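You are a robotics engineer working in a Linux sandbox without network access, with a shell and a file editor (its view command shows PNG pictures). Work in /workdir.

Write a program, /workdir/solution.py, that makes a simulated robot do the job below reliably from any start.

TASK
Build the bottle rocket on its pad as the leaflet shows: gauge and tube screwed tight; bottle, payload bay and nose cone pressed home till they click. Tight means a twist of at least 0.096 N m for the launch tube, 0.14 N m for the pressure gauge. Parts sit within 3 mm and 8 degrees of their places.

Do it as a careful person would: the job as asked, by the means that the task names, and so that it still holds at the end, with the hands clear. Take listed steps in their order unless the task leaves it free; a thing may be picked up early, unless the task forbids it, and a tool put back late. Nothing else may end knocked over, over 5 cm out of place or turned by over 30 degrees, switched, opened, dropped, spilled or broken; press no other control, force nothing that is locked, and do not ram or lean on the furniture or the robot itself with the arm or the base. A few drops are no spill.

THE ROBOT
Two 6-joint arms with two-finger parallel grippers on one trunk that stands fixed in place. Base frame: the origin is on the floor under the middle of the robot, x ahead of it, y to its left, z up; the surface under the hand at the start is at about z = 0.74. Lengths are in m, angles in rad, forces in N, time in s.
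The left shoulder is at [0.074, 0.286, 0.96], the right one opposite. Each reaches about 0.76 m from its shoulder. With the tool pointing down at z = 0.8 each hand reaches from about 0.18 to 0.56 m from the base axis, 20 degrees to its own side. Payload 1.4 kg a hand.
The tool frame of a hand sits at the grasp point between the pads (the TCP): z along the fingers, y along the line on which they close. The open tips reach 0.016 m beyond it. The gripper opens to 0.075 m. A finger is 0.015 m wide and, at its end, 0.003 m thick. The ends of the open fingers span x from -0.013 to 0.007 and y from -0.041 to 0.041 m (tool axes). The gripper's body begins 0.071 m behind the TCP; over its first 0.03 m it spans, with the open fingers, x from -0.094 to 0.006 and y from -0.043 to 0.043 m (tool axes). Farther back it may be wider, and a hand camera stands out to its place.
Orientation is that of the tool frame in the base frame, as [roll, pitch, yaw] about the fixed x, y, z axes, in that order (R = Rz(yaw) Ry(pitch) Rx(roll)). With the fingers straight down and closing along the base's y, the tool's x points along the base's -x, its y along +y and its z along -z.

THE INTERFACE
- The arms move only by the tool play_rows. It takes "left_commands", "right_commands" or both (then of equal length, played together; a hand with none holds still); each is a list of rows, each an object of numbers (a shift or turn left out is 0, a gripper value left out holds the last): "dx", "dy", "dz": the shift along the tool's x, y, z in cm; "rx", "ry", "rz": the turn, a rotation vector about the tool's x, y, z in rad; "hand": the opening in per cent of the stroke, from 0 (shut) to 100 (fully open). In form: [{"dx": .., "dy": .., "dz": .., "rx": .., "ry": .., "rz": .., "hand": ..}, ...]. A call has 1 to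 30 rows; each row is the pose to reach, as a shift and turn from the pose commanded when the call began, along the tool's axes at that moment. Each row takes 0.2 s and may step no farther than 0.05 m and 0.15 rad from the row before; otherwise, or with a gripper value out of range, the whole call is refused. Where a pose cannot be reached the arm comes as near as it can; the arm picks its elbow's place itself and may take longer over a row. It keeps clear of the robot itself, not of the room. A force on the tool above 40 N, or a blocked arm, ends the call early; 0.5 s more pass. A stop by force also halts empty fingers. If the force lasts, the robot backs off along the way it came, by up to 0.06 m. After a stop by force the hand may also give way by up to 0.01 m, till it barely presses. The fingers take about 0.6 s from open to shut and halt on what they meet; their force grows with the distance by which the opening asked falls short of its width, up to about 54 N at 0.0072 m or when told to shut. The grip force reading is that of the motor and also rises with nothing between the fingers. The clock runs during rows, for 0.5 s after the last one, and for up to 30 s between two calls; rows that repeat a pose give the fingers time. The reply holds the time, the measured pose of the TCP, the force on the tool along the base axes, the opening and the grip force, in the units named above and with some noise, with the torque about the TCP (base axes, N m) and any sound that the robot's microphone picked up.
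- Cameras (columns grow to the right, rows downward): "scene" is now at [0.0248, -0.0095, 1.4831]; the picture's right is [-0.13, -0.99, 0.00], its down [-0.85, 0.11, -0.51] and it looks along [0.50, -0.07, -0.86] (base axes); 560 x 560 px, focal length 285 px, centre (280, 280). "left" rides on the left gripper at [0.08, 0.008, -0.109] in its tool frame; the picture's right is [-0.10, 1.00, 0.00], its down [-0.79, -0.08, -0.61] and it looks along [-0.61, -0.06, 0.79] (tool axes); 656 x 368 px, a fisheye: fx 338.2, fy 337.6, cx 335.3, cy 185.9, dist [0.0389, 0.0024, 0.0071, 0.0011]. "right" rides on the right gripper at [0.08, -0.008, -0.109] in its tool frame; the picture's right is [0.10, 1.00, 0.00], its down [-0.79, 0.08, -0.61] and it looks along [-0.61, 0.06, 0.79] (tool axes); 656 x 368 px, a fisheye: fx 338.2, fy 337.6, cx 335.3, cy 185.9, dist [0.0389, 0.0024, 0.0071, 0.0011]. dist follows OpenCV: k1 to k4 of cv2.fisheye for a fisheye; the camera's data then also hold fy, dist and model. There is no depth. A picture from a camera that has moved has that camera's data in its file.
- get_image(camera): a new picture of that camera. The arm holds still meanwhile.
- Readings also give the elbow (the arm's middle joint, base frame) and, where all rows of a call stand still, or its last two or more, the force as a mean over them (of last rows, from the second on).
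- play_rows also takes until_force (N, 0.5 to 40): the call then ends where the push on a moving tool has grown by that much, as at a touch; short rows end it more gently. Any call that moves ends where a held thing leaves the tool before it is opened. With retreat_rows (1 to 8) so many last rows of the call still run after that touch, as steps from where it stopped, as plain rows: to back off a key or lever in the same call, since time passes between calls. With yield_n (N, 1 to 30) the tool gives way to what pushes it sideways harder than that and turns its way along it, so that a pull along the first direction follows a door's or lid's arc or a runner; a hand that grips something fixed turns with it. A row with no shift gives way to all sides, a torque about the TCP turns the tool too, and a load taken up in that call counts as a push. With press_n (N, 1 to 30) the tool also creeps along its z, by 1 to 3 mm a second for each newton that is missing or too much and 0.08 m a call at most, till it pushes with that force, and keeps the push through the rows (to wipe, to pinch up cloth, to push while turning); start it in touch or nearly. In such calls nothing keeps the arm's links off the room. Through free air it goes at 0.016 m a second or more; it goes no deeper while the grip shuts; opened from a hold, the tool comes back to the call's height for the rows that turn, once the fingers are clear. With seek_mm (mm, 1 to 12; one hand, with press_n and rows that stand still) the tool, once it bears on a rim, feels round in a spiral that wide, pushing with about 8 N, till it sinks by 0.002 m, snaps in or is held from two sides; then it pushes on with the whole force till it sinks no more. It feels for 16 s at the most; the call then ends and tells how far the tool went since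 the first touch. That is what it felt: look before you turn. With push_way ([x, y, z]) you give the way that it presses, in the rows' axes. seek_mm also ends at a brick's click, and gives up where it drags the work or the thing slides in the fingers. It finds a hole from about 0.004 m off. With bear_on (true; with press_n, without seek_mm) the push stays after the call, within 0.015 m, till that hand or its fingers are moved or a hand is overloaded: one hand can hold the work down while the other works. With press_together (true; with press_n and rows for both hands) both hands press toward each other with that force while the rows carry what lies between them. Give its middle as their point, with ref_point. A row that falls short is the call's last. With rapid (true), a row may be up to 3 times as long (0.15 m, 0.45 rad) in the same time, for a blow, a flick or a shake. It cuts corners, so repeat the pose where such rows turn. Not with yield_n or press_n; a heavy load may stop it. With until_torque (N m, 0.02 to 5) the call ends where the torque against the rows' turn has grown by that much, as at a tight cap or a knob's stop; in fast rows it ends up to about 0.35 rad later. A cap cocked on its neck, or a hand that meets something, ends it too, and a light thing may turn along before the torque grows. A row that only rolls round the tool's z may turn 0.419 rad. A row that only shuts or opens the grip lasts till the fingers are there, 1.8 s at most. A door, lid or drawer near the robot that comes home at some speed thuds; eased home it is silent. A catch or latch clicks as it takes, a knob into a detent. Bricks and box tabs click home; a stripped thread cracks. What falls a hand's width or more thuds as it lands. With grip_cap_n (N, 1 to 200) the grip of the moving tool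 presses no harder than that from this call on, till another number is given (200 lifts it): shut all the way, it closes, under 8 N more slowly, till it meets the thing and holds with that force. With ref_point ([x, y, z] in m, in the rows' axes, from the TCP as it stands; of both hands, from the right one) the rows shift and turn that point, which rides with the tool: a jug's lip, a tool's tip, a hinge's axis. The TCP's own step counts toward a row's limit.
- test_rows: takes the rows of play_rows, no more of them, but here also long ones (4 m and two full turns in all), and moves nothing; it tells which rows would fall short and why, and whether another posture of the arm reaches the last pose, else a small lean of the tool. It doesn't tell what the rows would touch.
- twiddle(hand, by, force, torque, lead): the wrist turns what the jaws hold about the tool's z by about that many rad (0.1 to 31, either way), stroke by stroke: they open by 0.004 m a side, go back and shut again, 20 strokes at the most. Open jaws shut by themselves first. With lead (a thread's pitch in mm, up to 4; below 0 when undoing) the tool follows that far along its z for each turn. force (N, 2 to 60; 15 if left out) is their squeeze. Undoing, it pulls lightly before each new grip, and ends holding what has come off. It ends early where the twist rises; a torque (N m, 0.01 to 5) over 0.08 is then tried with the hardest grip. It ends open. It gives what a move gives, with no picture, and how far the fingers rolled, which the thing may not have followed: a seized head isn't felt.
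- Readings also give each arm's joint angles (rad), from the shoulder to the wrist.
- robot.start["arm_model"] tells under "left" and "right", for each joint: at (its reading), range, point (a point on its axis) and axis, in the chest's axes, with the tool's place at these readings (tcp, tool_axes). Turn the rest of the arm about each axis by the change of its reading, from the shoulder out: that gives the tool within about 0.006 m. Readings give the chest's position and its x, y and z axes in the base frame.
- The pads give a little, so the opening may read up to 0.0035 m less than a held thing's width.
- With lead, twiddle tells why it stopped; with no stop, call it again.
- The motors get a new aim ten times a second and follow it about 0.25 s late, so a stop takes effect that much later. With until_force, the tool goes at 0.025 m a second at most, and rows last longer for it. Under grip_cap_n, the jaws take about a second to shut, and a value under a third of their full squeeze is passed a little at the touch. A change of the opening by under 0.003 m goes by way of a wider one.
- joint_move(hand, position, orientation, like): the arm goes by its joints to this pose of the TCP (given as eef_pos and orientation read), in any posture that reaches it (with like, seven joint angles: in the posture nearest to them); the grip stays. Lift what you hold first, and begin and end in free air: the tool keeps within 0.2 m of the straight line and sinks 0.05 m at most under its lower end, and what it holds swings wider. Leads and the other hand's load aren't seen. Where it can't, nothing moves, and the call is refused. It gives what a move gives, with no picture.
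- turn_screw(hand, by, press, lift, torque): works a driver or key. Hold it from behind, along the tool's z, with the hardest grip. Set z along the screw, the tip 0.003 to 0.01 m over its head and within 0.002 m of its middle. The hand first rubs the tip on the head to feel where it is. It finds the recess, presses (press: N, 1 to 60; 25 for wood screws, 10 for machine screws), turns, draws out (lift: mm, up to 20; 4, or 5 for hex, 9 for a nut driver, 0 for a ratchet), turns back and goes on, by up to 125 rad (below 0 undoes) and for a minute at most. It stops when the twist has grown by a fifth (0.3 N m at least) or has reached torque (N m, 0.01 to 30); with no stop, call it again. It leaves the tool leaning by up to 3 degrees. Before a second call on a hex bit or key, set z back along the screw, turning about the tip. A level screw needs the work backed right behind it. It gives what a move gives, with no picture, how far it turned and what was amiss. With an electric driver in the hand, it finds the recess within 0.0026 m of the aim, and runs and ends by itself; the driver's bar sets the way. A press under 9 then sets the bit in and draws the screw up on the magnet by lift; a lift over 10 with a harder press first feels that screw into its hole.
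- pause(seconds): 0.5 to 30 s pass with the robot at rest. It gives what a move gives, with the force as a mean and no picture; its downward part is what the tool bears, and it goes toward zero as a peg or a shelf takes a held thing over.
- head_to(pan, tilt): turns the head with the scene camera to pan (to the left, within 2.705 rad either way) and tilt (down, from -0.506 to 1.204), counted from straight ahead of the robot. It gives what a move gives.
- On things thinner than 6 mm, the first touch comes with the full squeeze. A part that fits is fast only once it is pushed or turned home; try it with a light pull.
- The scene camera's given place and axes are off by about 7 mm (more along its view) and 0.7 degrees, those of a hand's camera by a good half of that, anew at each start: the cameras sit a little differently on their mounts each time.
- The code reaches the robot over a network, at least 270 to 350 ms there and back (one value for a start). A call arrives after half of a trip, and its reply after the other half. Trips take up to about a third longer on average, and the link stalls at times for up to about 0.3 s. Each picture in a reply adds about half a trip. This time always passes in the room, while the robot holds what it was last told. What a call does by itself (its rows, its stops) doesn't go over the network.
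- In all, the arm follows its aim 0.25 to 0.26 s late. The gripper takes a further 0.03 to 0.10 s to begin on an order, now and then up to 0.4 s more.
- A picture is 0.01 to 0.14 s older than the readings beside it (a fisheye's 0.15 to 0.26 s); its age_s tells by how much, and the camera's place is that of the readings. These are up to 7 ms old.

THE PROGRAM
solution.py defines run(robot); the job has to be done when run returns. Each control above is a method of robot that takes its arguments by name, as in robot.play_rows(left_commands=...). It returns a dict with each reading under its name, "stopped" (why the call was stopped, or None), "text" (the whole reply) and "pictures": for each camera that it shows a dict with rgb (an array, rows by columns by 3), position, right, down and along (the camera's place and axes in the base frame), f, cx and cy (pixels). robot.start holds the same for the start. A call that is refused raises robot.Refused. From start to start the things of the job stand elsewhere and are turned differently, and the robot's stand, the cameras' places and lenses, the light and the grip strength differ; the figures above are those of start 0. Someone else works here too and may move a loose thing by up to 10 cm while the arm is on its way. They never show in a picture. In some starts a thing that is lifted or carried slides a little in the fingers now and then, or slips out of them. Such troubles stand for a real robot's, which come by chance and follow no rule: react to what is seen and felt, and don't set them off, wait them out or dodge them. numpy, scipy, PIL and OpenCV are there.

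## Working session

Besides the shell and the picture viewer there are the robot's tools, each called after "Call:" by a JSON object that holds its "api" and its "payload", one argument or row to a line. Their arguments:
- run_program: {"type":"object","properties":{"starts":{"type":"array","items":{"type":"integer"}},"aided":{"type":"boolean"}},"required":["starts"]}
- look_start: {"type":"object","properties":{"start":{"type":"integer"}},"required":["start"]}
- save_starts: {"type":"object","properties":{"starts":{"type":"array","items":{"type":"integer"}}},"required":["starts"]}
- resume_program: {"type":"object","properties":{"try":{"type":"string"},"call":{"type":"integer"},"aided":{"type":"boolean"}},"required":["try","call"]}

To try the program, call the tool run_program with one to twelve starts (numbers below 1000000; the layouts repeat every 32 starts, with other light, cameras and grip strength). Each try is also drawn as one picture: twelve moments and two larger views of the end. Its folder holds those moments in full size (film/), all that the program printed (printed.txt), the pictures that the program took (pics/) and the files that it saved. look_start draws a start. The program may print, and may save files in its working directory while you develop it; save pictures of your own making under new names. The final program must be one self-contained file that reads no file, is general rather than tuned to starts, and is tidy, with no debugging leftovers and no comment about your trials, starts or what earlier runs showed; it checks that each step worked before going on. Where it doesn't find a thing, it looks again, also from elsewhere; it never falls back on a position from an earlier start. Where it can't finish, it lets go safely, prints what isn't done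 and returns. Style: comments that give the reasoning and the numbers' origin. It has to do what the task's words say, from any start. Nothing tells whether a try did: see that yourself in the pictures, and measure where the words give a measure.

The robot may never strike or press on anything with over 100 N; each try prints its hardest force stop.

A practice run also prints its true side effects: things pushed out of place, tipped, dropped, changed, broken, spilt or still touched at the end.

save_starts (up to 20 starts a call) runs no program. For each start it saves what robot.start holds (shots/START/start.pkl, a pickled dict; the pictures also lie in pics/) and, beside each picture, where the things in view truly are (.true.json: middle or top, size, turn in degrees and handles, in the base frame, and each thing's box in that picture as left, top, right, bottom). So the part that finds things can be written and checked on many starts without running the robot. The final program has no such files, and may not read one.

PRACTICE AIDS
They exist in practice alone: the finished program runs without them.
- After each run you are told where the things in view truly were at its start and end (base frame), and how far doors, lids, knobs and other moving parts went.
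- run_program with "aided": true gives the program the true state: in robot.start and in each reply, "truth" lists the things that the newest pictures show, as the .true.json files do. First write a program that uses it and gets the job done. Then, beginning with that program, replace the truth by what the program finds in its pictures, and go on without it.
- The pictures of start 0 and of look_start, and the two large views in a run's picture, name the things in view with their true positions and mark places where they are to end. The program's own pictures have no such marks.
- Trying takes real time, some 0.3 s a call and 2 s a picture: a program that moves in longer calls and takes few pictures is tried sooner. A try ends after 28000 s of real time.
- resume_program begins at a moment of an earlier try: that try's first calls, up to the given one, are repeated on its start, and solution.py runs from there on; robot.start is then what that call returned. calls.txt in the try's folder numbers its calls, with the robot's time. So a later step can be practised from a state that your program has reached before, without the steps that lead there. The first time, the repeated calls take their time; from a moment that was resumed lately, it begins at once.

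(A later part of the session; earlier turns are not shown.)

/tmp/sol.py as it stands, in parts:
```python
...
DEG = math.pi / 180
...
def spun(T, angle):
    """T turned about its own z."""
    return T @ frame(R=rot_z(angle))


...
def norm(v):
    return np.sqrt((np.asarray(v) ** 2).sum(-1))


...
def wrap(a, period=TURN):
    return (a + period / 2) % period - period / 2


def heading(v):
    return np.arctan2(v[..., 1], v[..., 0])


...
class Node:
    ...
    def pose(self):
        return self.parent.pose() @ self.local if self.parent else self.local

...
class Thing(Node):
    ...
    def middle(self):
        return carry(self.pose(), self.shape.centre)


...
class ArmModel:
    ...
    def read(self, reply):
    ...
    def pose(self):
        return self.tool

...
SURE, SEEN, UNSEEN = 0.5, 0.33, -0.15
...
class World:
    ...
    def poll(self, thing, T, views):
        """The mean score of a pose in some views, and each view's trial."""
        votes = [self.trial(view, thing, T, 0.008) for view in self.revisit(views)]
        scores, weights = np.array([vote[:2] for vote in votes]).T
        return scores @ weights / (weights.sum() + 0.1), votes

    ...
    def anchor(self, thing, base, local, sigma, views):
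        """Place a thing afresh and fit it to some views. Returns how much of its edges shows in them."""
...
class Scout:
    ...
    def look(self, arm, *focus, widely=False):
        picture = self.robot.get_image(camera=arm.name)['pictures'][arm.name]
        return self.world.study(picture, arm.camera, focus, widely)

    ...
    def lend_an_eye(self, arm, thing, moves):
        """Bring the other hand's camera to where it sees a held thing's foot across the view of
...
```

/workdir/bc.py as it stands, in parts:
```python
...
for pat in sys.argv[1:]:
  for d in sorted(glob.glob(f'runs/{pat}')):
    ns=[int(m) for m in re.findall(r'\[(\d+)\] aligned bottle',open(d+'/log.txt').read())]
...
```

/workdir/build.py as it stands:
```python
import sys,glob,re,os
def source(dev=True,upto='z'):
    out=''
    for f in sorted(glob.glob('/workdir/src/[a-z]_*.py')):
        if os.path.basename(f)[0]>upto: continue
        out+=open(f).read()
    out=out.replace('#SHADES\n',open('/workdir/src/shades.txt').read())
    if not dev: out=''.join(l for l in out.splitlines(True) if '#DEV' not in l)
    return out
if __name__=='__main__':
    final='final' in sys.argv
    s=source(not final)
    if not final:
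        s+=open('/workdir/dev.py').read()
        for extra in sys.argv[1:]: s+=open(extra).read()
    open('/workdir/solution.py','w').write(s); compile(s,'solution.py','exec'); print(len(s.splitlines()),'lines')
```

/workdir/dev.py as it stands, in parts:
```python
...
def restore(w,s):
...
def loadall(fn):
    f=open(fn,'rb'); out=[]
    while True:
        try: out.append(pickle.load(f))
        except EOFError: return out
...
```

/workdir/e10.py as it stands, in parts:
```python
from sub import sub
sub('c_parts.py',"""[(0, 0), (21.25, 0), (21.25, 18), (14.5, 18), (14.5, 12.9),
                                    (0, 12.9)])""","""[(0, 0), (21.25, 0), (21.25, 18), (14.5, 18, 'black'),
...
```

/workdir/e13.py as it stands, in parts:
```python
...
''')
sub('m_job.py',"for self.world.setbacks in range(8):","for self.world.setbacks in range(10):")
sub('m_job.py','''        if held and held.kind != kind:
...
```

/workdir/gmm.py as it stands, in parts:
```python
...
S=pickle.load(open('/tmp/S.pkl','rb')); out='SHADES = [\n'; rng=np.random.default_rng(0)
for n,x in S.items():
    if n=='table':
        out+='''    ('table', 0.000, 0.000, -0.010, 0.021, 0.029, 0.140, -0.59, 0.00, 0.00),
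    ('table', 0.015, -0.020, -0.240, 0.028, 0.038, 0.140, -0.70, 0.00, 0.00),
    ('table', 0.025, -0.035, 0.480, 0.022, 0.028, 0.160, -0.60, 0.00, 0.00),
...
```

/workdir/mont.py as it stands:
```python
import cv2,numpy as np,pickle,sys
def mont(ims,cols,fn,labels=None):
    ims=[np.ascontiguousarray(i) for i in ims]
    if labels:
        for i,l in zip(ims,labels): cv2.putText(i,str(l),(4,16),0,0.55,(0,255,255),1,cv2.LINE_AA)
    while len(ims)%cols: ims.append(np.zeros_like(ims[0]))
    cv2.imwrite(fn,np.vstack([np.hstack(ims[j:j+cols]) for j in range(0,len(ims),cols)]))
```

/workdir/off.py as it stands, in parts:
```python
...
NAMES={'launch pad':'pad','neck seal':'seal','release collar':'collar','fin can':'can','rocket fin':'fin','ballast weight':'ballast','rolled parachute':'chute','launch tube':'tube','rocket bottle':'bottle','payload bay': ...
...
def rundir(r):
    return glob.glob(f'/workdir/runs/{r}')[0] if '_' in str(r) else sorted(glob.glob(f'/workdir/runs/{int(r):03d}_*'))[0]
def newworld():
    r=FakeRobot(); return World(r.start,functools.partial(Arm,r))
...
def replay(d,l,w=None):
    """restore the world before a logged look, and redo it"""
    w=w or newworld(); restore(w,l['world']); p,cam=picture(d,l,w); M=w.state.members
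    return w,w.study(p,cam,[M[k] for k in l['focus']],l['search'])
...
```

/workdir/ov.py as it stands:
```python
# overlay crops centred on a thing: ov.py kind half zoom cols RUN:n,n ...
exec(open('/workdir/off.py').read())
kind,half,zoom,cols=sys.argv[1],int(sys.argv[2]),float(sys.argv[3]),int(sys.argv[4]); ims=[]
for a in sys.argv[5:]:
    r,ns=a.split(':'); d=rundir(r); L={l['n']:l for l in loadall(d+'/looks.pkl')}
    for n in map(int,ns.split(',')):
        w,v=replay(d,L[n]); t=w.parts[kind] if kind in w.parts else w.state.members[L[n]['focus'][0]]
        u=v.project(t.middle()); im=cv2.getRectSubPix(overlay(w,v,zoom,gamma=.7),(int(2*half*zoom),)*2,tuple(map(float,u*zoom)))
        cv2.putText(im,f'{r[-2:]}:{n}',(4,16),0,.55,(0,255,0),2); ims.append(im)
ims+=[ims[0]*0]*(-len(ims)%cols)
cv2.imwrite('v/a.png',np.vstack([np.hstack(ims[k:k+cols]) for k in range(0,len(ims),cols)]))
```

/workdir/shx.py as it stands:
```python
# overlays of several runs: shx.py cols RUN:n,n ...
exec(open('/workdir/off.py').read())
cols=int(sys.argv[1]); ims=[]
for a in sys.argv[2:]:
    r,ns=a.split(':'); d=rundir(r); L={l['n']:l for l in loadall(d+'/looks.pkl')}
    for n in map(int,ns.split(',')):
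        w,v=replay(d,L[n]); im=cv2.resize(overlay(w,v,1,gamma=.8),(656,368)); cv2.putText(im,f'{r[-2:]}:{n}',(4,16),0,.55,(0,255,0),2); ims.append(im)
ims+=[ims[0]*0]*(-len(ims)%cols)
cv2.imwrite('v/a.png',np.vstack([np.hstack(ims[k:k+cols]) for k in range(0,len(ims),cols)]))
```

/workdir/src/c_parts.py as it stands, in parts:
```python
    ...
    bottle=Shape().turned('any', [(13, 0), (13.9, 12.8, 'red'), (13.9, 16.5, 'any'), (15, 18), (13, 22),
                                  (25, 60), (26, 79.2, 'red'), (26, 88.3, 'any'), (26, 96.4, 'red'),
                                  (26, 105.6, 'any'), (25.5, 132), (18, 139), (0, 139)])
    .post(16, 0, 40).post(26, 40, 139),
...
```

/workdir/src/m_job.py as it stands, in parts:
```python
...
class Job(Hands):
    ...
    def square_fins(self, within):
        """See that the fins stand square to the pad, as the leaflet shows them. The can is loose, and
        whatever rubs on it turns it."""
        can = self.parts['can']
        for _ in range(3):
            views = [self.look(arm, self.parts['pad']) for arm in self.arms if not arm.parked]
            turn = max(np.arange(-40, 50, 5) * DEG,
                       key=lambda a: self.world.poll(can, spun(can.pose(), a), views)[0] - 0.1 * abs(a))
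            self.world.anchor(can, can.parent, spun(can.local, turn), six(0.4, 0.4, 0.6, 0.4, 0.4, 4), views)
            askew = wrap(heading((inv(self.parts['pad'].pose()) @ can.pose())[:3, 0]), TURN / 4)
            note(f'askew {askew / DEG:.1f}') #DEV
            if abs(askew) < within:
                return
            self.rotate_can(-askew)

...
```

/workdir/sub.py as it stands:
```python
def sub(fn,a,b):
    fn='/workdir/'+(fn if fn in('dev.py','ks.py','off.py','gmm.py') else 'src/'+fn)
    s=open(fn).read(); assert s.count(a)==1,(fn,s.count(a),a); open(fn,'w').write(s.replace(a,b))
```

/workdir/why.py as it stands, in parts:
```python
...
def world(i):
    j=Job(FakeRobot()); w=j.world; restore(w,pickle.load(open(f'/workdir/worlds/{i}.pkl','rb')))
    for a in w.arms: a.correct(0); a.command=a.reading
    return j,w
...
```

```bash
cd /workdir && python3 - <<'EOF'
from sub import sub
sub('c_parts.py','''(25, 60), (26, 79.2, 'red'), (26, 88.3, 'any'), (26, 96.4, 'red'),
                                  (26, 105.6, 'any')''','''(25, 60), (26, 79.3, 'red'), (26, 88.3, 'any'), (26, 96.3, 'red'),
                                  (26, 105.5, 'any')''')
EOF
awk -F'[][]' '$2>=598 && $2<=700' runs/038_start111/log.txt | grep -v look | cut -c1-140; echo ...; awk -F'[][]' '$2>=834 && $2<=863' runs/038_start111/log.txt | grep -v look | cut -c1-140
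```

```text
[598] aligned fin aside [0. 0. 0.]
[601]   to 61.7 h 59.1 off [-1.1 -0.9] [-0.3  0.3 -0. ] F [-1.6  0.1 -0.6] 
[602]   to 59.9 h 57.3 off [-0.3 -0.1] [-0.4  0.4 -0. ] F [-1.3 -0.2  0.5] 
[605]   to 58.1 h 56.6 off [1.4 1.2] [-0.1 -0.1 -0.1] F [1.8 0.9 0.8] 
[606]   to 56.3 h 54.0 off [ 0.7 -0.2] [-0.2  0.  -0.3] F [3.7 2.5 0.9] 
[607]   to 54.5 h 52.0 off [-0.2  0.4] [-0.2  0.1 -0.2] F [1.4 0.8 0.9] 
[608]   to 52.7 h 50.7 off [ 0.1 -0.4] [-0.2  0.  -0.3] F [2.4 1.5 1.6] 
[609]   to 50.9 h 48.9 off [ 0.3 -1. ] [-0.1  0.1 -0.1] F [-3.4 -2.3 -1. ] 
[610]   to 49.1 h 49.1 off [ 1.3 -0.9] [-0.1 -0.2 -0.1] F [3.5 2.2 0.8] 
[611]   to 47.3 h 46.5 off [-0.4  0.6] [-0.1 -0.2  0.1] F [1.7 1.  0.5] 
[612]   to 45.5 h 44.9 off [0.3 0.2] [ 0.  -0.3  0. ] F [0.2 0.4 1.4] 
[613]   to 43.7 h 44.6 off [0.7 0.1] [ 0.  -0.3  0. ] F [ 0.1 -0.4  1. ] 
[614]   to 41.9 h 44.6 off [0.7 0.3] [ 0.  -0.3  0. ] F [1.5 0.7 2.7] 
[615]   to 40.1 h 44.4 off [0.7 0.4] [ 0.  -0.3  0. ] F [-0.1 -0.1  4.6] 
[617] aligned fin aside [-0.3  0.3  0. ]
[620]   to 61.7 h 61.3 off [0.5 0.7] [ 0.  -0.2  0.1] F [0.9 0.4 0.5] 
[621]   to 59.9 h 59.6 off [ 0.3 -0.4] [ 0.1 -0.1  0.1] F [2.  1.5 0.9] 
[624]   to 58.1 h 57.6 off [-0.4  0.4] [ 0.  -0.1  0. ] F [0.6 0.2 1.2] 
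[625]   to 56.3 h 56.9 off [-0.4  0.7] [ 0.1 -0.2  0. ] F [-0.5 -1.1  0.4] 
[626]   to 54.5 h 54.6 off [-0.3  0.5] [ 0.1 -0.2  0. ] F [0.8 0.  0.6] 
[627]   to 52.7 h 52.3 off [-0.3  0.1] [ 0.  -0.1  0. ] F [0.8 1.8 1.1] 
[628]   to 50.9 h 50.1 off [-0.4  0.4] [ 0.  -0.1  0. ] F [1.1 0.9 1.4] 
[629]   to 49.1 h 48.7 off [-0.3  0.4] [ 0.  -0.1  0. ] F [-0.7 -0.5  1.2] 
[630]   to 47.3 h 46.7 off [-0.1 -0.1] [ 0.1 -0.2  0. ] F [-0.3  0.4 -0.2] 
[631]   to 45.5 h 44.4 off [-0.1 -0.2] [ 0. -0. -0.] F [-5.3 -2.6 -0.5] 
[632]   to 43.7 h 44.4 off [-0.   0.2] [ 0. -0.  0.] F [-0.8 -0.7  1. ] 
[633]   to 41.9 h 43.8 off [0.6 0.2] [ 0.2 -0.1 -0. ] F [-0.9 -0.1  3.1] 
[634]   to 40.1 h 44.0 off [0.6 0.5] [ 0.1 -0.2  0.1] F [-0.1  0.7  4.1] 
[635]   to 38.3 h 43.7 off [0.6 0.5] [ 0.1 -0.2  0.1] F [0.  0.7 5.6] 
[637] aligned fin aside [ 0.1 -0.6  0. ]
[640]   to 61.7 h 61.9 off [0.2 1. ] [0.1 0.1 0.1] F [-0.5  0.5  0.9] 
[641]   to 59.9 h 59.2 off [ 0.3 -1.3] [-0.1  0.2 -0. ] F [0.1 0.7 0.3] 
[644]   to 58.1 h 57.7 off [ 0.  -0.3] [-0.1  0.1  0. ] F [-0.6 -0.2  1.6] 
[645]   to 56.3 h 55.7 off [-0.8  0.3] [-0.1  0.1  0.1] F [ 4.5  0.7 -0.2] 
[646]   to 54.5 h 54.3 off [ 0.3 -0.7] [ 0.   0.1 -0. ] F [-0.1  0.4 -0.4] 
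[647]   to 52.7 h 51.2 off [-0.3  0.5] [-0.1 -0.1  0.1] F [3.3 2.1 1.8] 
[648]   to 50.9 h 49.1 off [-0.6 -0.6] [-0.1  0.  -0. ] F [1.9 1.8 0.8] 
[649]   to 49.1 h 47.7 off [-0.3 -0.6] [0. 0. 0.] F [-0.9  0.6  0.1] 
[650]   to 47.3 h 46.6 off [-0.1 -0.5] [ 0.  -0.1  0.1] F [0.1 0.7 0.1] 
[651]   to 45.5 h 44.3 off [-0.2 -0.2] [-0.1  0.   0.1] F [ 0.4 -0.3  1.1] 
[652]   to 43.7 h 44.3 off [-0.1 -0.3] [0.  0.  0.1] F [0.4 0.1 4.3] 
[653]   to 41.9 h 44.2 off [-0.2 -0. ] [-0.1 -0.   0.1] F [-0.3  0.1  3.2] 
[654]   to 40.1 h 44.1 off [-0.2  0.2] [ 0.  -0.1  0.1] F [ 0.3 -0.1  4.4] 
[655]   to 38.3 h 43.9 off [-0.1 -0.2] [ 0.  -0.1  0. ] F [-0.6  0.4  6.4] 
[657] aligned fin aside [0.5 0.6 0. ]
[660]   to 61.7 h 59.9 off [ 0.2 -1.6] [-0.1 -0.1 -0.1] F [-0.8 -0.2 -0.4] 
[661]   to 59.9 h 57.6 off [-0.2 -0.7] [-0.3  0.2 -0. ] F [-4.2 -2.8 -1.3] 
[664]   to 58.1 h 57.1 off [1.2 0.5] [ 0.1 -0.1 -0.2] F [0.9 0.1 0.9] 
[665]   to 56.3 h 54.6 off [0.  0.4] [ 0.1 -0.  -0.1] F [4.1 1.9 0.4] 
[666]   to 54.5 h 53.5 off [1.  0.2] [ 0.1 -0.1 -0.2] F [ 0.5 -0.2  0.3] 
[667]   to 52.7 h 52.3 off [0.8 0.6] [ 0.1 -0.3 -0.2] F [ 0.5 -0.2  1.2] 
[668]   to 50.9 h 50.1 off [-0.6  0.1] [0.1 0.1 0.1] F [1.1 0.1 0.2] 
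[669]   to 49.1 h 48.6 off [-0.4  0.8] [0.1 0.  0.1] F [ 0.3 -0.5  0.2] 
[670]   to 47.3 h 47.4 off [-0.5  0.6] [0.1 0.  0.1] F [ 0.3 -0.3  0.9] 
[671]   to 45.5 h 45.1 off [-0.9  0.5] [ 0.2 -0.   0.2] F [0.8 0.2 0.5] 
[672]   to 43.7 h 44.6 off [-0.8  0.7] [ 0.2 -0.   0.2] F [ 0.1 -0.3  1. ] 
[673]   to 41.9 h 44.3 off [-0.5  0.7] [ 0.2 -0.   0.2] F [-0.1 -0.8  2.3] 
[674]   to 40.1 h 44.5 off [-0.3  0. ] [ 0.2 -0.   0.1] F [-0.7  1.1  4.7] 
[675]   to 38.3 h 43.8 off [-0.5  0.9] [ 0.1 -0.1  0.1] F [-5.8 -3.9  2.1] 
[676]   to 36.5 h 44.1 off [-0.2  0.5] [ 0.2 -0.1  0.1] F [-1.4 -0.1  4.6] 
[678] aligned fin aside [-0.9 -0.2  0. ]
[681]   to 61.7 h 59.0 off [0.5 0.7] [-0.   0.3  0.1] F [1.2 0.7 1.7] 
[682]   to 59.9 h 55.4 off [-1.3 -0.3] [-0.1  0.5  0.1] F [ 1.5  0.  -0.4] 
[685]   to 58.1 h 52.6 off [-0.2 -0.4] [-0.2  0.2 -0. ] F [5.1 3.6 0. ] 
[686]   to 56.3 h 51.8 off [-0.1 -0.3] [-0.1  0.2 -0. ] F [1.2 1.4 0. ] 
[687]   to 54.5 h 51.2 off [0.3 0.2] [-0.   0.1  0. ] F [ 0.6  0.3 -0.1] 
[688]   to 52.7 h 50.4 off [-0.   0.5] [0.1 0.  0. ] F [-0.1  0.4  0.2] 
[689]   to 50.9 h 48.4 off [ 0.8 -0.1] [ 0.1 -0.  -0.1] F [ 0.8 -0.1  1. ] 
[690]   to 49.1 h 47.4 off [0.3 0.7] [ 0.2 -0.1  0.1] F [-0.4  0.2 -0.1] 
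[691]   to 47.3 h 45.9 off [0.4 0.3] [ 0.2 -0.1  0.1] F [ 0.6 -0.4  0.3] 
[692]   to 45.5 h 45.2 off [ 1.2 -0.5] [ 0.2 -0.2 -0.1] F [3.  2.5 1.3] 
[693]   to 43.7 h 44.6 off [0.5 1. ] [ 0.2 -0.3  0.1] F [1.  0.8 2.7] 
[694]   to 41.9 h 44.4 off [0.5 1.3] [ 0.3 -0.3  0.1] F [0.8 2.1 3.5] 
[695]   to 40.1 h 44.1 off [ 1.3 -0.3] [ 0.3 -0.4 -0.1] F [-0.2  0.8  6.4] 
[696]   to 38.3 h 44.1 off [1.2 0.1] [ 0.3 -0.4 -0. ] F [-2.4  0.7  5.2] 
[698] aligned fin aside [ 0.8 -0.5  0. ]
...
[834] aligned fin aside [0. 0. 0.]
[837]   to 61.7 h 61.7 off [-1.6  0.2] [ 0.2 -0.   0.1] F [-0.6 -0.3 -0.5] 
[838]   to 59.9 h 62.0 off [-0.3  0.5] [ 0.4 -0.2  0. ] F [-0.7  0.5  0.8] 
[841]   to 58.1 h 61.1 off [0.1 0.6] [ 0.1 -0.1  0. ] F [-1.1 -0.9 -0.4] 
[842]   to 56.3 h 60.8 off [0.9 1.1] [ 0.2 -0.4  0.1] F [-0.1 -0.4  2.2] 
[843]   to 54.5 h 58.5 off [0.2 0.5] [ 0.2 -0.2  0. ] F [ 0.5 -0.3 -0.1] 
[844]   to 52.7 h 58.2 off [0.7 0.9] [ 0.2 -0.4  0.1] F [0.  0.  0.1] 
[845]   to 50.9 h 55.6 off [0.1 0.5] [ 0.1 -0.3  0. ] F [0.1 0.1 0.3] 
[846]   to 49.1 h 53.8 off [-0.4  1.5] [ 0.1 -0.2  0.1] F [-4.5 -4.   0.1] 
[847]   to 47.3 h 52.6 off [-0.5 -0.1] [0.  0.1 0. ] F [-1.5  0.4 -0.3] 
[848]   to 45.5 h 52.0 off [ 0.1 -0.6] [ 0.  -0.1 -0. ] F [-0.4 -0.6  1.1] 
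[849]   to 43.7 h 48.8 off [ 0.7 -0.3] [-0.1  0.  -0. ] F [-0.4 -0.9  1.2] 
[850]   to 41.9 h 47.8 off [ 0.4 -0.1] [-0.1  0.   0. ] F [ 0.2 -0.2  0.2] 
[851]   to 40.1 h 45.0 off [ 0.1 -0.8] [-0.1  0.   0. ] F [0.2 0.6 0.9] 
[852]   to 38.3 h 42.9 off [ 0.3 -0.2] [-0.1  0.1  0. ] F [1.1 1.1 0.5] 
[853]   to 36.5 h 41.9 off [-0.1 -0.2] [-0.1  0.1  0. ] F [0.1 0.1 0.7] 
[854]   to 34.7 h 39.9 off [-0.3 -0.2] [-0.1  0.1 -0. ] F [-1.3 -0.4  0.5] 
[855]   to 26.7 h 31.5 off [ 0.3 -0.3] [-0.1  0.1 -0. ] F [ 0.8 -0.1  0.3] 
[856]   to 18.7 h 23.4 off [-0.4  0.2] [-0.1  0.1  0.1] F [-0.5  0.8  0.4] 
[857]   to 10.7 h 16.2 off [ 0.3 -0.7] [-0.1  0.  -0. ] F [0.2 1.5 0.2] 
[858]   to 2.7 h 8.7 off [ 0.1 -0.5] [-0.1  0.1 -0. ] F [-0.5  0.5  0.7] 
[859]   to -5.3 h 0.3 off [ 0.2 -0.5] [-0.1  0.1 -0. ] F [-0.6  0.3  1.7] 
```

```bash
cd /workdir && export OMP_NUM_THREADS=1 OPENBLAS_NUM_THREADS=1; python3 ov.py can 75 3.2 4 038_start111:622,623,739,740,813,814,839,840; python3 - <<'EOF'
exec(open('/workdir/off.py').read())
d=rundir('038_start111')
for l in loadall(d+'/looks.pkl'):
    if l['n'] in (549,557,581,595,604,623,643,663,704,740,775,814,827,831,836,840,864):
        w=newworld(); restore(w,l['world']); c=w.parts['can']; t=[t for t in l['truth'] if NAMES.get(t['name'])=='can']; f=[x for x in w.fins if x.parent in w.arms]
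        tf=[x for x in l['truth'] if NAMES.get(x['name'])=='fin' and f and norm(f[0].middle()-x['centre'])<.02]
        print(l['n'],'can %.1f'%(heading(c.pose()[:3,0])/DEG),t and t[0]['yaw'],f and '%.1f'%(heading(f[0].pose()[:3,0])/DEG),tf and tf[0]['yaw'],'pad %.1f'%(heading(w.parts['pad'].pose()[:3,0])/DEG),[t['yaw'] for t in l['truth'] if NAMES.get(t['name'])=='pad'])
EOF
```

```text
549 can -84.5 -174.0 -84.1 -83.0 pad -92.8 [-93.0]
557 can -84.4 -174.0 -84.3 -83.0 pad -92.8 [-93.0]
581 can -82.8 -173.0 [] [] pad -92.8 [-93.0]
595 can -82.8 -173.0 -172.7 -173.0 pad -92.8 [-93.0]
604 can -83.0 -173.0 -173.1 -173.0 pad -92.9 [-93.0]
623 can -83.1 -173.0 -173.1 -172.0 pad -92.9 [-93.0]
643 can -83.2 -173.0 -173.2 -172.0 pad -92.9 [-93.0]
663 can -83.2 -173.0 -173.2 -173.0 pad -92.9 [-93.0]
704 can -83.5 -173.0 -173.4 -172.0 pad -92.9 [-93.0]
740 can -83.6 -173.0 -173.6 -173.0 pad -92.9 [-93.0]
775 can -83.5 -173.0 -173.3 -173.0 pad -92.9 [-93.0]
814 can -83.7 -173.0 -173.8 -173.0 pad -92.9 [-93.0]
827 can -83.7 -173.0 -174.0 -173.0 pad -92.9 [-93.0]
831 can -83.7 -173.0 -173.5 -172.0 pad -93.0 [-93.0]
836 can -83.7 -173.0 -173.5 -173.0 pad -93.0 [-93.0]
840 can -83.7 -173.0 -173.7 -173.0 pad -93.0 [-93.0]
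864 can -84.1 -173.0 [] [] pad -93.0 [-93.0]
```

View /workdir/v/a.png

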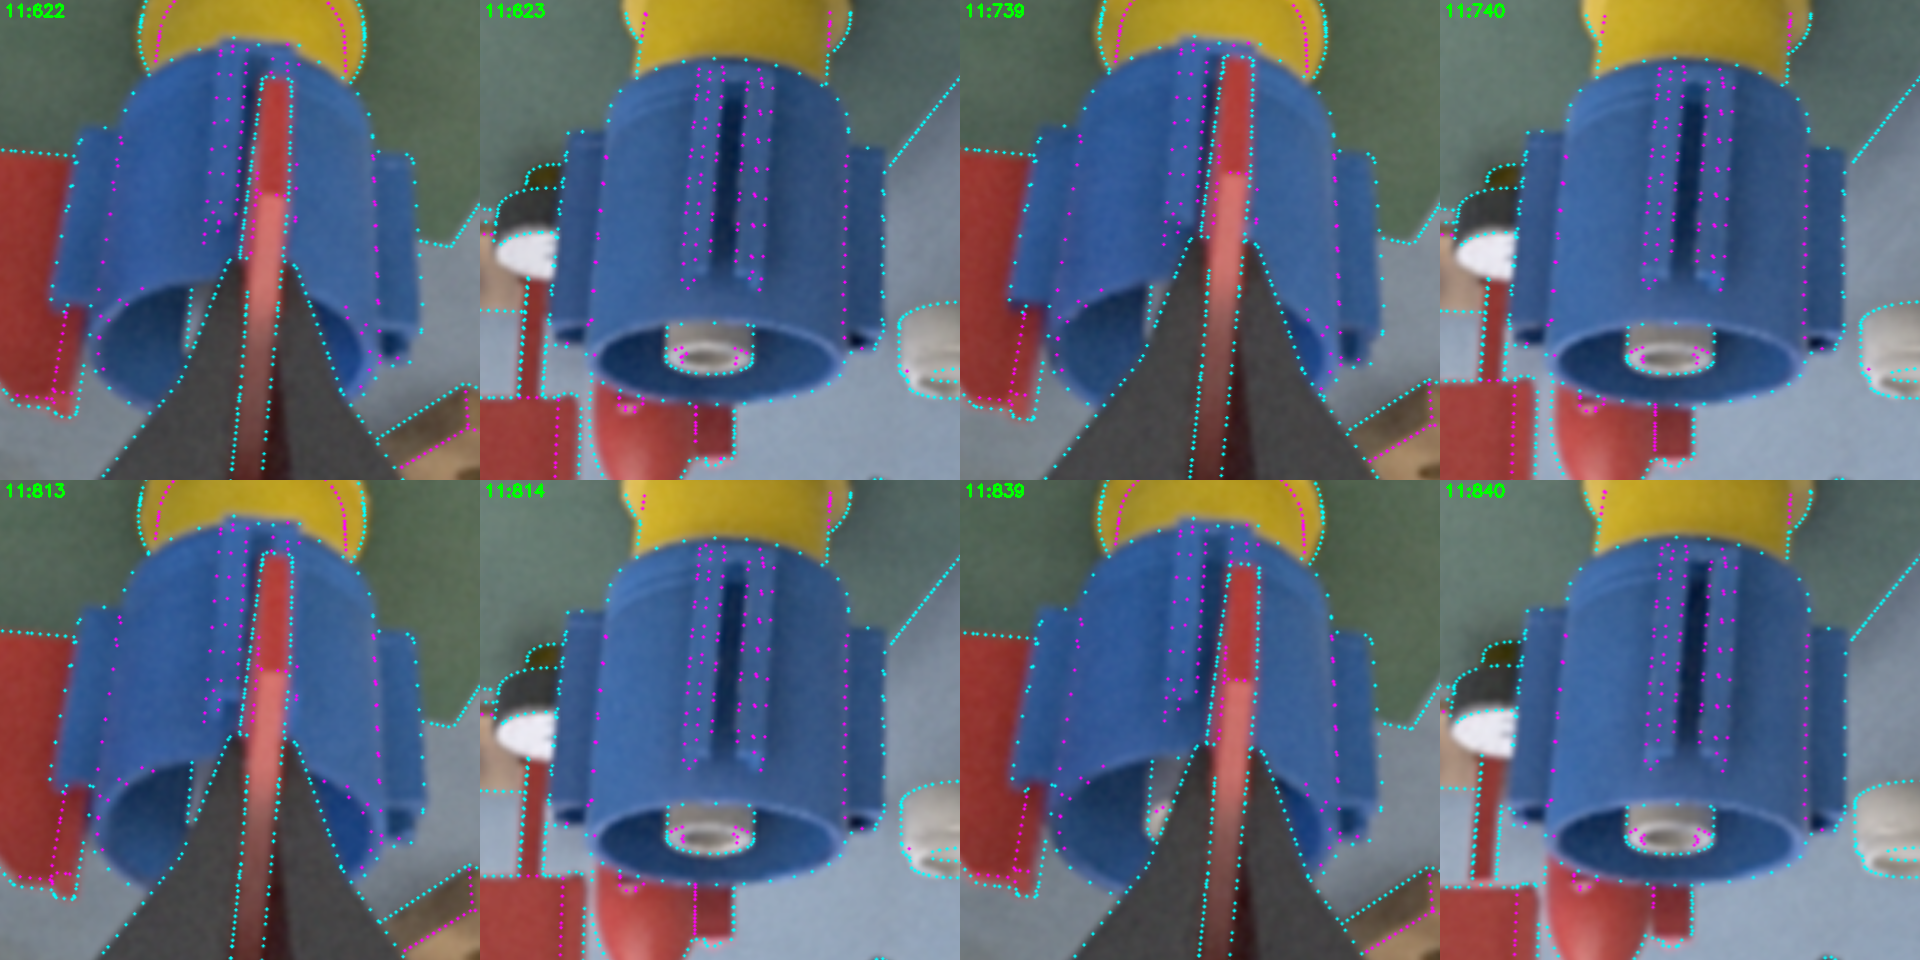

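```bash
cd /workdir && export OMP_NUM_THREADS=1 OPENBLAS_NUM_THREADS=1; awk '/=== bottle/{p=1} p' runs/038_start122/log.txt | grep -v "^\[[0-9]*\]   to" | cut -c1-150 | awk '/askew|turn can|=== nose/{q=1} q' | grep -v "bay\|ballast\|chute" | tail -60; python3 - <<'EOF'
exec(open('/workdir/off.py').read())
d=rundir('038_start122'); L=loadall(d+'/looks.pkl')
for l in L[-42:]:
    w=newworld(); restore(w,l['world']); c=w.parts['can']; t=[t for t in l['truth'] if NAMES.get(t['name'])=='can']
    print(l['n'],'can %.1f'%(heading(c.pose()[:3,0])/DEG),t and t[0]['yaw'],[x['yaw'] for x in l['truth'] if NAMES.get(x['name'])=='fin'],'pad %.1f'%(heading(w.parts['pad'].pose()[:3,0])/DEG))
EOF
```

```text
[699] askew 1.6
[699] mark
[699] leg 3.5 right tilt 50 goal
[716] leg 3.5 right tilt 50 goal
[729] gap 58.3
[731] leg 2.5 right tilt 50 goal
[735] helper worth 1.9 far 0.25
[752]   >> heard: snap
[754]   press h 0.2 off [ 0.9  1.8 -0.   0.5 -0.5  0. ] F [-2.9 -2.2  4.5] snap
[759] mark
[759] leg 3.7 left tilt 30 goal
[771] gap 41.8
[773] leg 3.9 left tilt 31 goal
[777] helper worth 2.1 far 0.25
[816]   press h 2.0 off [ 1.8 -1.5 -0.1 -0.3 -0.5  0.1] F [-0.8  0.4  2.6] 
[821] mark
[821] leg 3.6 right tilt 50 goal
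[834] gap 27.0
[836] leg 3.4 right tilt 50 goal
[840] helper worth 1.7 far 0.25
[853]   press h -0.1 off [ 0.8 -0.  -0.   0.1 -0.2  0.1] F [-0.7 -1.7  0.5] 
[858] mark
[858] === nose
[858] leg 3.2 right tilt 50 goal
[861] look r | nose 0.92 e[2.9 5.7 0.5] t0/0
[866] look r | nose 0.85 e[2.9 5.7 0.5] t0/0
[870] gap 58.3
[872] look r | nose 0.85 e[2.8 4.2 0.6] t1/1
[872] leg 2.8 right tilt 50 goal
[877] helper worth 1.9 far 0.25
[878] aligned nose aside [0. 0. 0.]
[896]   >> heard: snap
[901] look l | nose 1.10 e[0.1 3.9 0.9] t1/0
[902] look r | nose 1.24 e[0.2 3.3 0.6] t1/0
[902] home? nose [-0.6  0.3  1. ] lean 0.6 score 1.24
[903] look l | pad 0.40 e[-0.5  4.   0. ] t0/0
[904] look r | pad nan e[-0.4  3.6  0. ] t0/0
[904] askew 21.4
[904] turn can -21 False
[907] look l | can 0.36 e[0.3 4.  0.5] t1/0
[912] look l | can 0.32 e[0.3 3.7 0.8] t0/0
[915] gap 5.8
[922] look l | can 0.36 e[ 0.7  3.2 -0.1] t1/0
[922] home? can [-0.1  0.4 -0.6] lean 0.7 score 0.36
[923] look l | pad 1.13 e[-0.1  4.   0. ] t0/0
[923] askew -19.6
[923] turn can 20 False
[925] look l | can 0.69 e[0.6 4.5 0.6] t0/0
[933] look l | can 0.69 e[0.8 4.5 0.7] t0/0
[935] gap 5.4
[943] look l | can 0.71 e[0.7 4.2 0.6] t1/0
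[943] home? can [-0.4  0.5  0.1] lean 0.4 score 0.71
[944] look l | pad 1.23 e[0.1 4.2 0. ] t0/0
[944] askew -2.1
783 can -100.2 79.0 [-11.0, 79.0, 169.0, -101.0] pad 168.4
784 can -100.2 79.0 [-11.0, 79.0, 169.0, -101.0] pad 168.4
793 can -100.2 79.0 [-11.0, 79.0, 169.0, -101.0] pad 168.4
794 can -100.1 79.0 [-11.0, 79.0, 169.0, -101.0] pad 168.4
797 can -100.1 79.0 [-11.0, 79.0, 169.0, -101.0] pad 168.4
798 can -100.1 79.0 [-11.0, 79.0, 169.0, -101.0] pad 168.4
806 can -100.1 79.0 [-11.0, 79.0, 169.0, -101.0] pad 168.4
807 can -100.1 79.0 [-11.0, 79.0, 169.0, -101.0] pad 168.4
810 can -100.1 79.0 [-11.0, 79.0, 169.0, -101.0] pad 168.4
811 can -100.1 79.0 [-11.0, 79.0, 169.0, -101.0] pad 168.4
820 can -100.1 79.0 [-11.0, 79.0, 169.0, -101.0] pad 168.4
821 can -100.1 79.0 [-11.0, 79.0, 169.0, -101.0] pad 168.4
824 can -100.1 79.0 [-11.0, 79.0, 169.0, -101.0] pad 168.4
830 can -100.1 79.0 [-11.0, 79.0, 169.0, -101.0] pad 168.4
836 can -100.1 79.0 [-11.0, 79.0, 169.0, -101.0] pad 168.4
838 can -100.1 79.0 [-11.0, 79.0, 169.0, -101.0] pad 168.4
842 can -100.1 79.0 [-11.0, 79.0, 169.0, -101.0] pad 168.4
843 can -100.1 79.0 [-11.0, 79.0, 169.0, -101.0] pad 168.4
846 can -100.1 79.0 [-11.0, 79.0, 169.0, -101.0] pad 168.4
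847 can -100.1 79.0 [-11.0, 79.0, 169.0, -101.0] pad 168.4
857 can -100.1 79.0 [-11.0, 79.0, 169.0, -101.0] pad 168.4
858 can -100.1 79.0 [-11.0, 79.0, 169.0, -101.0] pad 168.4
861 can -100.1 79.0 [-11.0, 79.0, 169.0, -101.0] pad 168.4
866 can -100.1 79.0 [-11.0, 79.0, 169.0, -101.0] pad 168.4
872 can -100.1 79.0 [-11.0, 79.0, 169.0, -101.0] pad 168.4
874 can -100.1 79.0 [-11.0, 79.0, 169.0, -101.0] pad 168.4
879 can -100.1 79.0 [-11.0, 79.0, 169.0, -101.0] pad 168.4
880 can -100.1 79.0 [-11.0, 79.0, 169.0, -101.0] pad 168.4
883 can -100.1 79.0 [-11.0, 79.0, 169.0, -101.0] pad 168.4
884 can -100.1 79.0 [-11.0, 79.0, 169.0, -101.0] pad 168.4
901 can -100.2 80.0 [-10.0, 80.0, 170.0, -100.0] pad 168.4
902 can -100.2 80.0 [-10.0, 80.0, 170.0, -100.0] pad 168.4
903 can -100.2 80.0 [-10.0, 80.0, 170.0, -100.0] pad 168.4
904 can -99.5 80.0 [-10.0, 80.0, 170.0, -100.0] pad 169.0
907 can -79.5 80.0 [-10.0, 80.0, 170.0, -100.0] pad 169.0
912 can -80.8 80.0 [-10.0, 80.0, 170.0, -100.0] pad 168.7
922 can 167.3 63.0 [-31.0, 59.0, 145.0, -121.0] pad 168.8
923 can 167.0 63.0 [-31.0, 59.0, 145.0, -121.0] pad 168.6
925 can 149.0 63.0 [-31.0, 59.0, 145.0, -121.0] pad 168.6
933 can 149.3 63.0 [-31.0, 59.0, 145.0, -121.0] pad 168.6
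943 can 169.0 74.0 [-19.0, 72.0, 169.0, -107.0] pad 168.6
944 can 166.7 74.0 [-19.0, 72.0, 169.0, -107.0] pad 168.5
```

```bash
cd /workdir && export OMP_NUM_THREADS=1 OPENBLAS_NUM_THREADS=1; python3 shx.py 2 038_start122:903,904,907,923; cat > sq.py <<'EOF'
exec(open('/workdir/off.py').read())
import re
for pat in sys.argv[1:]:
  for d in sorted(glob.glob(f'runs/{pat}')):
    log=open(d+'/log.txt').read(); L={l['n']:l for l in loadall(d+'/looks.pkl')}
    for n,a in re.findall(r'\[(\d+)\] askew (\S+)',log):
        n=int(n); w=newworld(); V=[]
        for k in (n-1,n):
            if k in L and [w.state.members[i].kind for i in L[k]['focus']]==['pad']: V.append(replay(d,L[k],w)[1])
        if not V: continue
        can=w.parts['can']; A=np.arange(-40,50,5); P=[w.poll(can,spun(can.pose(),a*DEG),V) for a in A]; S=np.array([p[0] for p in P])
        t=[t['yaw'] for t in L[n]['truth'] if NAMES.get(t['name'])=='can']; tp=[t['yaw'] for t in L[n]['truth'] if NAMES.get(t['name'])=='pad']
        print(d[5:],n,'askew',a,'true',t and tp and wrap(t[0]-tp[0],90),'best',A[S.argmax()],'%.2f at0 %.2f min %.2f'%(S.max(),S[8],S.min()),[(round(float(v[0]),2),round(float(v[1]),2)) for v in P[8][1]],flush=True)
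EOF
python3 sq.py '038*' '034*'
```

```text
038_start109 639 askew -4.0 true -4.0 best 0 0.86 at0 0.86 min 0.17 [(0.88, 0.99), (0.94, 0.69)]
038_start109 658 askew -0.4 true 0.0 best 0 0.82 at0 0.82 min -0.01 [(0.91, 0.93)]
038_start109 711 askew -0.1 true 0.0 best 0 0.74 at0 0.74 min -0.01 [(0.81, 0.9), (0.77, 0.51)]
038_start109 881 askew -0.3 true 0.0 best -40 0.00 at0 0.00 min 0.00 [(0.0, 0.0), (0.0, 0.0)]
038_start111 1003 askew 0.4 true 1.0 best 0 0.84 at0 0.84 min 0.10 [(0.87, 0.98), (0.92, 0.68)]
038_start111 1149 askew -0.4 true 0.0 best 0 0.67 at0 0.67 min 0.13 [(0.0, 0.0), (0.75, 0.77)]
038_start112 619 askew 6.8 true 7.0 best 0 0.86 at0 0.86 min 0.08 [(0.91, 0.96), (0.9, 0.86)]
038_start112 636 askew 0.6 true 2.0 best 0 0.86 at0 0.86 min -0.00 [(0.95, 0.91)]
038_start112 830 askew 0.4 true 1.0 best 0 0.71 at0 0.71 min -0.09 [(0.0, 0.0), (0.8, 0.86)]
038_start112 984 askew 0.3 true 1.0 best -40 0.00 at0 0.00 min 0.00 [(0.0, 0.0), (0.0, 0.0)]
038_start113 890 askew -0.7 true 0.0 best 0 0.67 at0 0.67 min 0.00 [(0.79, 0.58), (0.0, 0.0)]
038_start113 941 askew -0.3 true 0.0 best 0 0.67 at0 0.67 min 0.11 [(0.0, 0.0), (0.75, 0.78)]
038_start113 1107 askew -0.5 true -1.0 best -40 0.00 at0 0.00 min 0.00 [(0.0, 0.0), (0.0, 0.0)]
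038_start114 658 askew -1.0 true -1.0 best 0 0.87 at0 0.87 min 0.17 [(0.91, 0.97), (0.92, 0.85)]
038_start114 784 askew -1.2 true -1.0 best 0 0.68 at0 0.68 min 0.15 [(0.0, 0.0), (0.77, 0.71)]
038_start114 968 askew 0.4 true 1.0 best -40 0.00 at0 0.00 min 0.00 [(0.0, 0.0), (0.0, 0.0)]
038_start119 866 askew -30.2 true -30.0 best 0 0.89 at0 0.89 min 0.17 [(0.95, 0.99), (0.92, 0.86)]
038_start119 884 askew -0.1 true 0.0 best 0 0.84 at0 0.84 min 0.06 [(0.94, 0.91)]
038_start119 991 askew 0.0 true 0.0 best 0 0.66 at0 0.66 min 0.12 [(0.0, 0.0), (0.75, 0.79)]
038_start119 1158 askew -0.4 true 0.0 best 0 0.59 at0 0.59 min -0.08 [(0.0, 0.0), (0.7, 0.55)]
038_start121 666 askew -1.2 true -1.0 best 0 0.88 at0 0.88 min 0.12 [(0.92, 0.97), (0.94, 0.82)]
038_start121 730 askew -1.4 true -1.0 best 0 0.75 at0 0.75 min 0.17 [(0.83, 0.62), (0.79, 0.84)]
038_start121 886 askew -1.4 true -1.0 best -40 0.00 at0 0.00 min 0.00 [(0.0, 0.0), (0.0, 0.0)]
038_start122 646 askew 1.4 true 1.0 best 0 0.86 at0 0.86 min 0.28 [(0.86, 0.99), (0.95, 0.88)]
038_start122 699 askew 1.6 true 1.0 best 0 0.70 at0 0.70 min 0.15 [(0.0, 0.0), (0.78, 0.8)]
038_start122 904 askew 21.4 true 2.0 best 20 0.12 at0 0.00 min -0.14 [(0.0, 0.0), (0.0, 0.0)]
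038_start122 923 askew -19.6 true -15.0 best -20 0.63 at0 0.32 min 0.14 [(0.35, 0.96)]
038_start122 944 askew -2.1 true -4.0 best 0 0.67 at0 0.67 min 0.24 [(0.74, 0.95)]
038_start126 754 askew -0.3 true -1.0 best 0 0.85 at0 0.85 min 0.14 [(0.91, 0.97), (0.88, 0.8)]
038_start126 803 askew 0.9 true 1.0 best 0 0.69 at0 0.69 min 0.16 [(0.0, 0.0), (0.78, 0.75)]
038_start126 955 askew 1.2 true 1.0 best -40 0.00 at0 0.00 min 0.00 [(0.0, 0.0), (0.0, 0.0)]
038_start127 998 askew 1.8 true 1.0 best 0 0.85 at0 0.85 min 0.02 [(0.93, 0.66), (0.9, 0.65)]
038_start127 1053 askew 1.1 true 1.0 best 0 0.73 at0 0.73 min 0.04 [(0.0, 0.0), (0.81, 0.89)]
034_start51 612 askew 0.9 true 1.0 best 0 0.88 at0 0.88 min 0.08 [(0.94, 0.97), (0.91, 0.73)]
034_start51 659 askew 1.0 true 1.0 best 0 0.69 at0 0.69 min -0.09 [(0.0, 0.0), (0.77, 0.81)]
034_start51 851 askew 0.9 true 1.0 best -40 0.00 at0 0.00 min 0.00 [(0.0, 0.0), (0.0, 0.0)]
034_start53 833 askew -0.8 true -1.0 best 0 0.86 at0 0.86 min 0.18 [(0.86, 0.98), (0.95, 0.89)]
034_start53 881 askew -0.9 true -1.0 best 0 0.69 at0 0.69 min 0.10 [(0.0, 0.0), (0.79, 0.75)]
034_start53 1036 askew -0.6 true -1.0 best 5 0.63 at0 0.00 min 0.00 [(0.0, 0.0), (0.0, 0.0)]
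034_start54 1100 askew -28.5 true -29.0 best 0 0.87 at0 0.87 min 0.14 [(0.9, 0.98), (0.94, 0.81)]
034_start54 1120 askew -0.0 true 0.0 best 0 0.81 at0 0.81 min 0.01 [(0.9, 0.9)]
034_start54 1169 askew 0.0 true -1.0 best 0 0.68 at0 0.68 min 0.11 [(0.0, 0.0), (0.77, 0.74)]
034_start66 791 askew 0.2 true 0.0 best 0 0.84 at0 0.84 min 0.25 [(0.9, 0.99), (0.87, 0.86)]
034_start66 840 askew 0.3 true 0.0 best 0 0.71 at0 0.71 min -0.07 [(0.0, 0.0), (0.8, 0.83)]
034_start66 1003 askew 0.5 true 1.0 best -40 0.00 at0 0.00 min 0.00 [(0.0, 0.0), (0.0, 0.0)]
034_start74 612 askew 0.5 true 1.0 best 0 0.78 at0 0.78 min 0.13 [(0.8, 0.98), (0.84, 0.8)]
034_start74 798 askew 44.6 true -43.0 best -40 0.67 at0 -0.03 min -0.04 [(-0.17, 0.61), (0.09, 0.68)]
034_start74 817 askew 40.5 true 44.0 best -5 0.68 at0 0.62 min 0.35 [(0.69, 1.0)]
034_start74 829 askew 42.0 true 44.0 best -10 0.70 at0 0.68 min 0.40 [(0.75, 0.98)]
034_start74 844 askew 38.0 true 42.0 best -10 0.68 at0 0.66 min 0.38 [(0.73, 0.99)]
034_start74 857 askew 27.9 true 31.0 best -10 0.64 at0 0.58 min 0.25 [(0.64, 0.98)]
034_start74 879 askew 3.5 true 2.0 best 0 0.66 at0 0.66 min 0.27 [(0.73, 0.94)]
034_start76 687 askew -0.6 true 0.0 best 0 0.78 at0 0.78 min 0.17 [(0.83, 0.99), (0.82, 0.85)]
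034_start76 829 askew -0.5 true 0.0 best 0 0.66 at0 0.66 min 0.00 [(0.0, 0.0), (0.79, 0.51)]
034_start76 1011 askew -0.4 true -1.0 best -40 0.00 at0 0.00 min 0.00 [(0.0, 0.0), (0.0, 0.0)]
```

View /workdir/v/a.png

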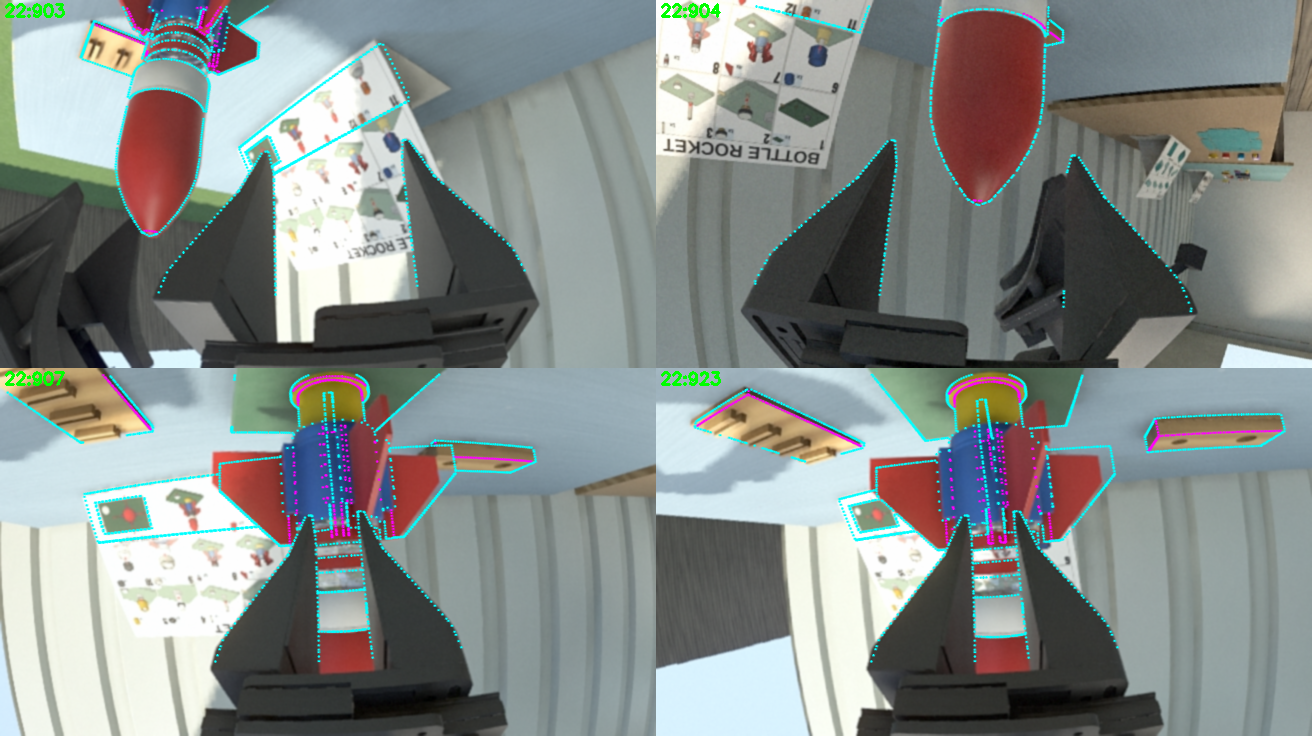

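```bash
cd /workdir && export OMP_NUM_THREADS=1 OPENBLAS_NUM_THREADS=1; python3 - <<'EOF'
from sub import sub
sub('m_job.py','''        can = self.parts['can']
        for _ in range(3):
            views = [self.look(arm, self.parts['pad']) for arm in self.arms if not arm.parked]
            turn = max(np.arange(-40, 50, 5) * DEG,
                       key=lambda a: self.world.poll(can, spun(can.pose(), a), views)[0] - 0.1 * abs(a))
            self.world.anchor(''','''        can, turns = self.parts['can'], np.arange(-40, 50, 5) * DEG
        for arm in self.arms * 3:
            views = [self.look(arm, self.parts['pad']) for arm in self.arms if not arm.parked]
            scores = np.array([self.world.poll(can, spun(can.pose(), turn), views)[0] for turn in turns])
            if scores.max() < SEEN or not scores.all():     # the fins are not well in view
                self.lend_an_eye(arm, can, [])
                continue
            turn = turns[np.argmax(scores - 0.1 * abs(turns))]
            self.world.anchor(''')
sub('m_job.py','for arm in self.arms * 3:\n            views','for idle in self.arms * 3:\n            views')
sub('m_job.py','self.lend_an_eye(arm, can, [])','self.lend_an_eye(idle, can, [])')
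EOF
rm -rf old/src_056; cp -r src old/src_056; python3 build.py
```

```text
2946 lines
```

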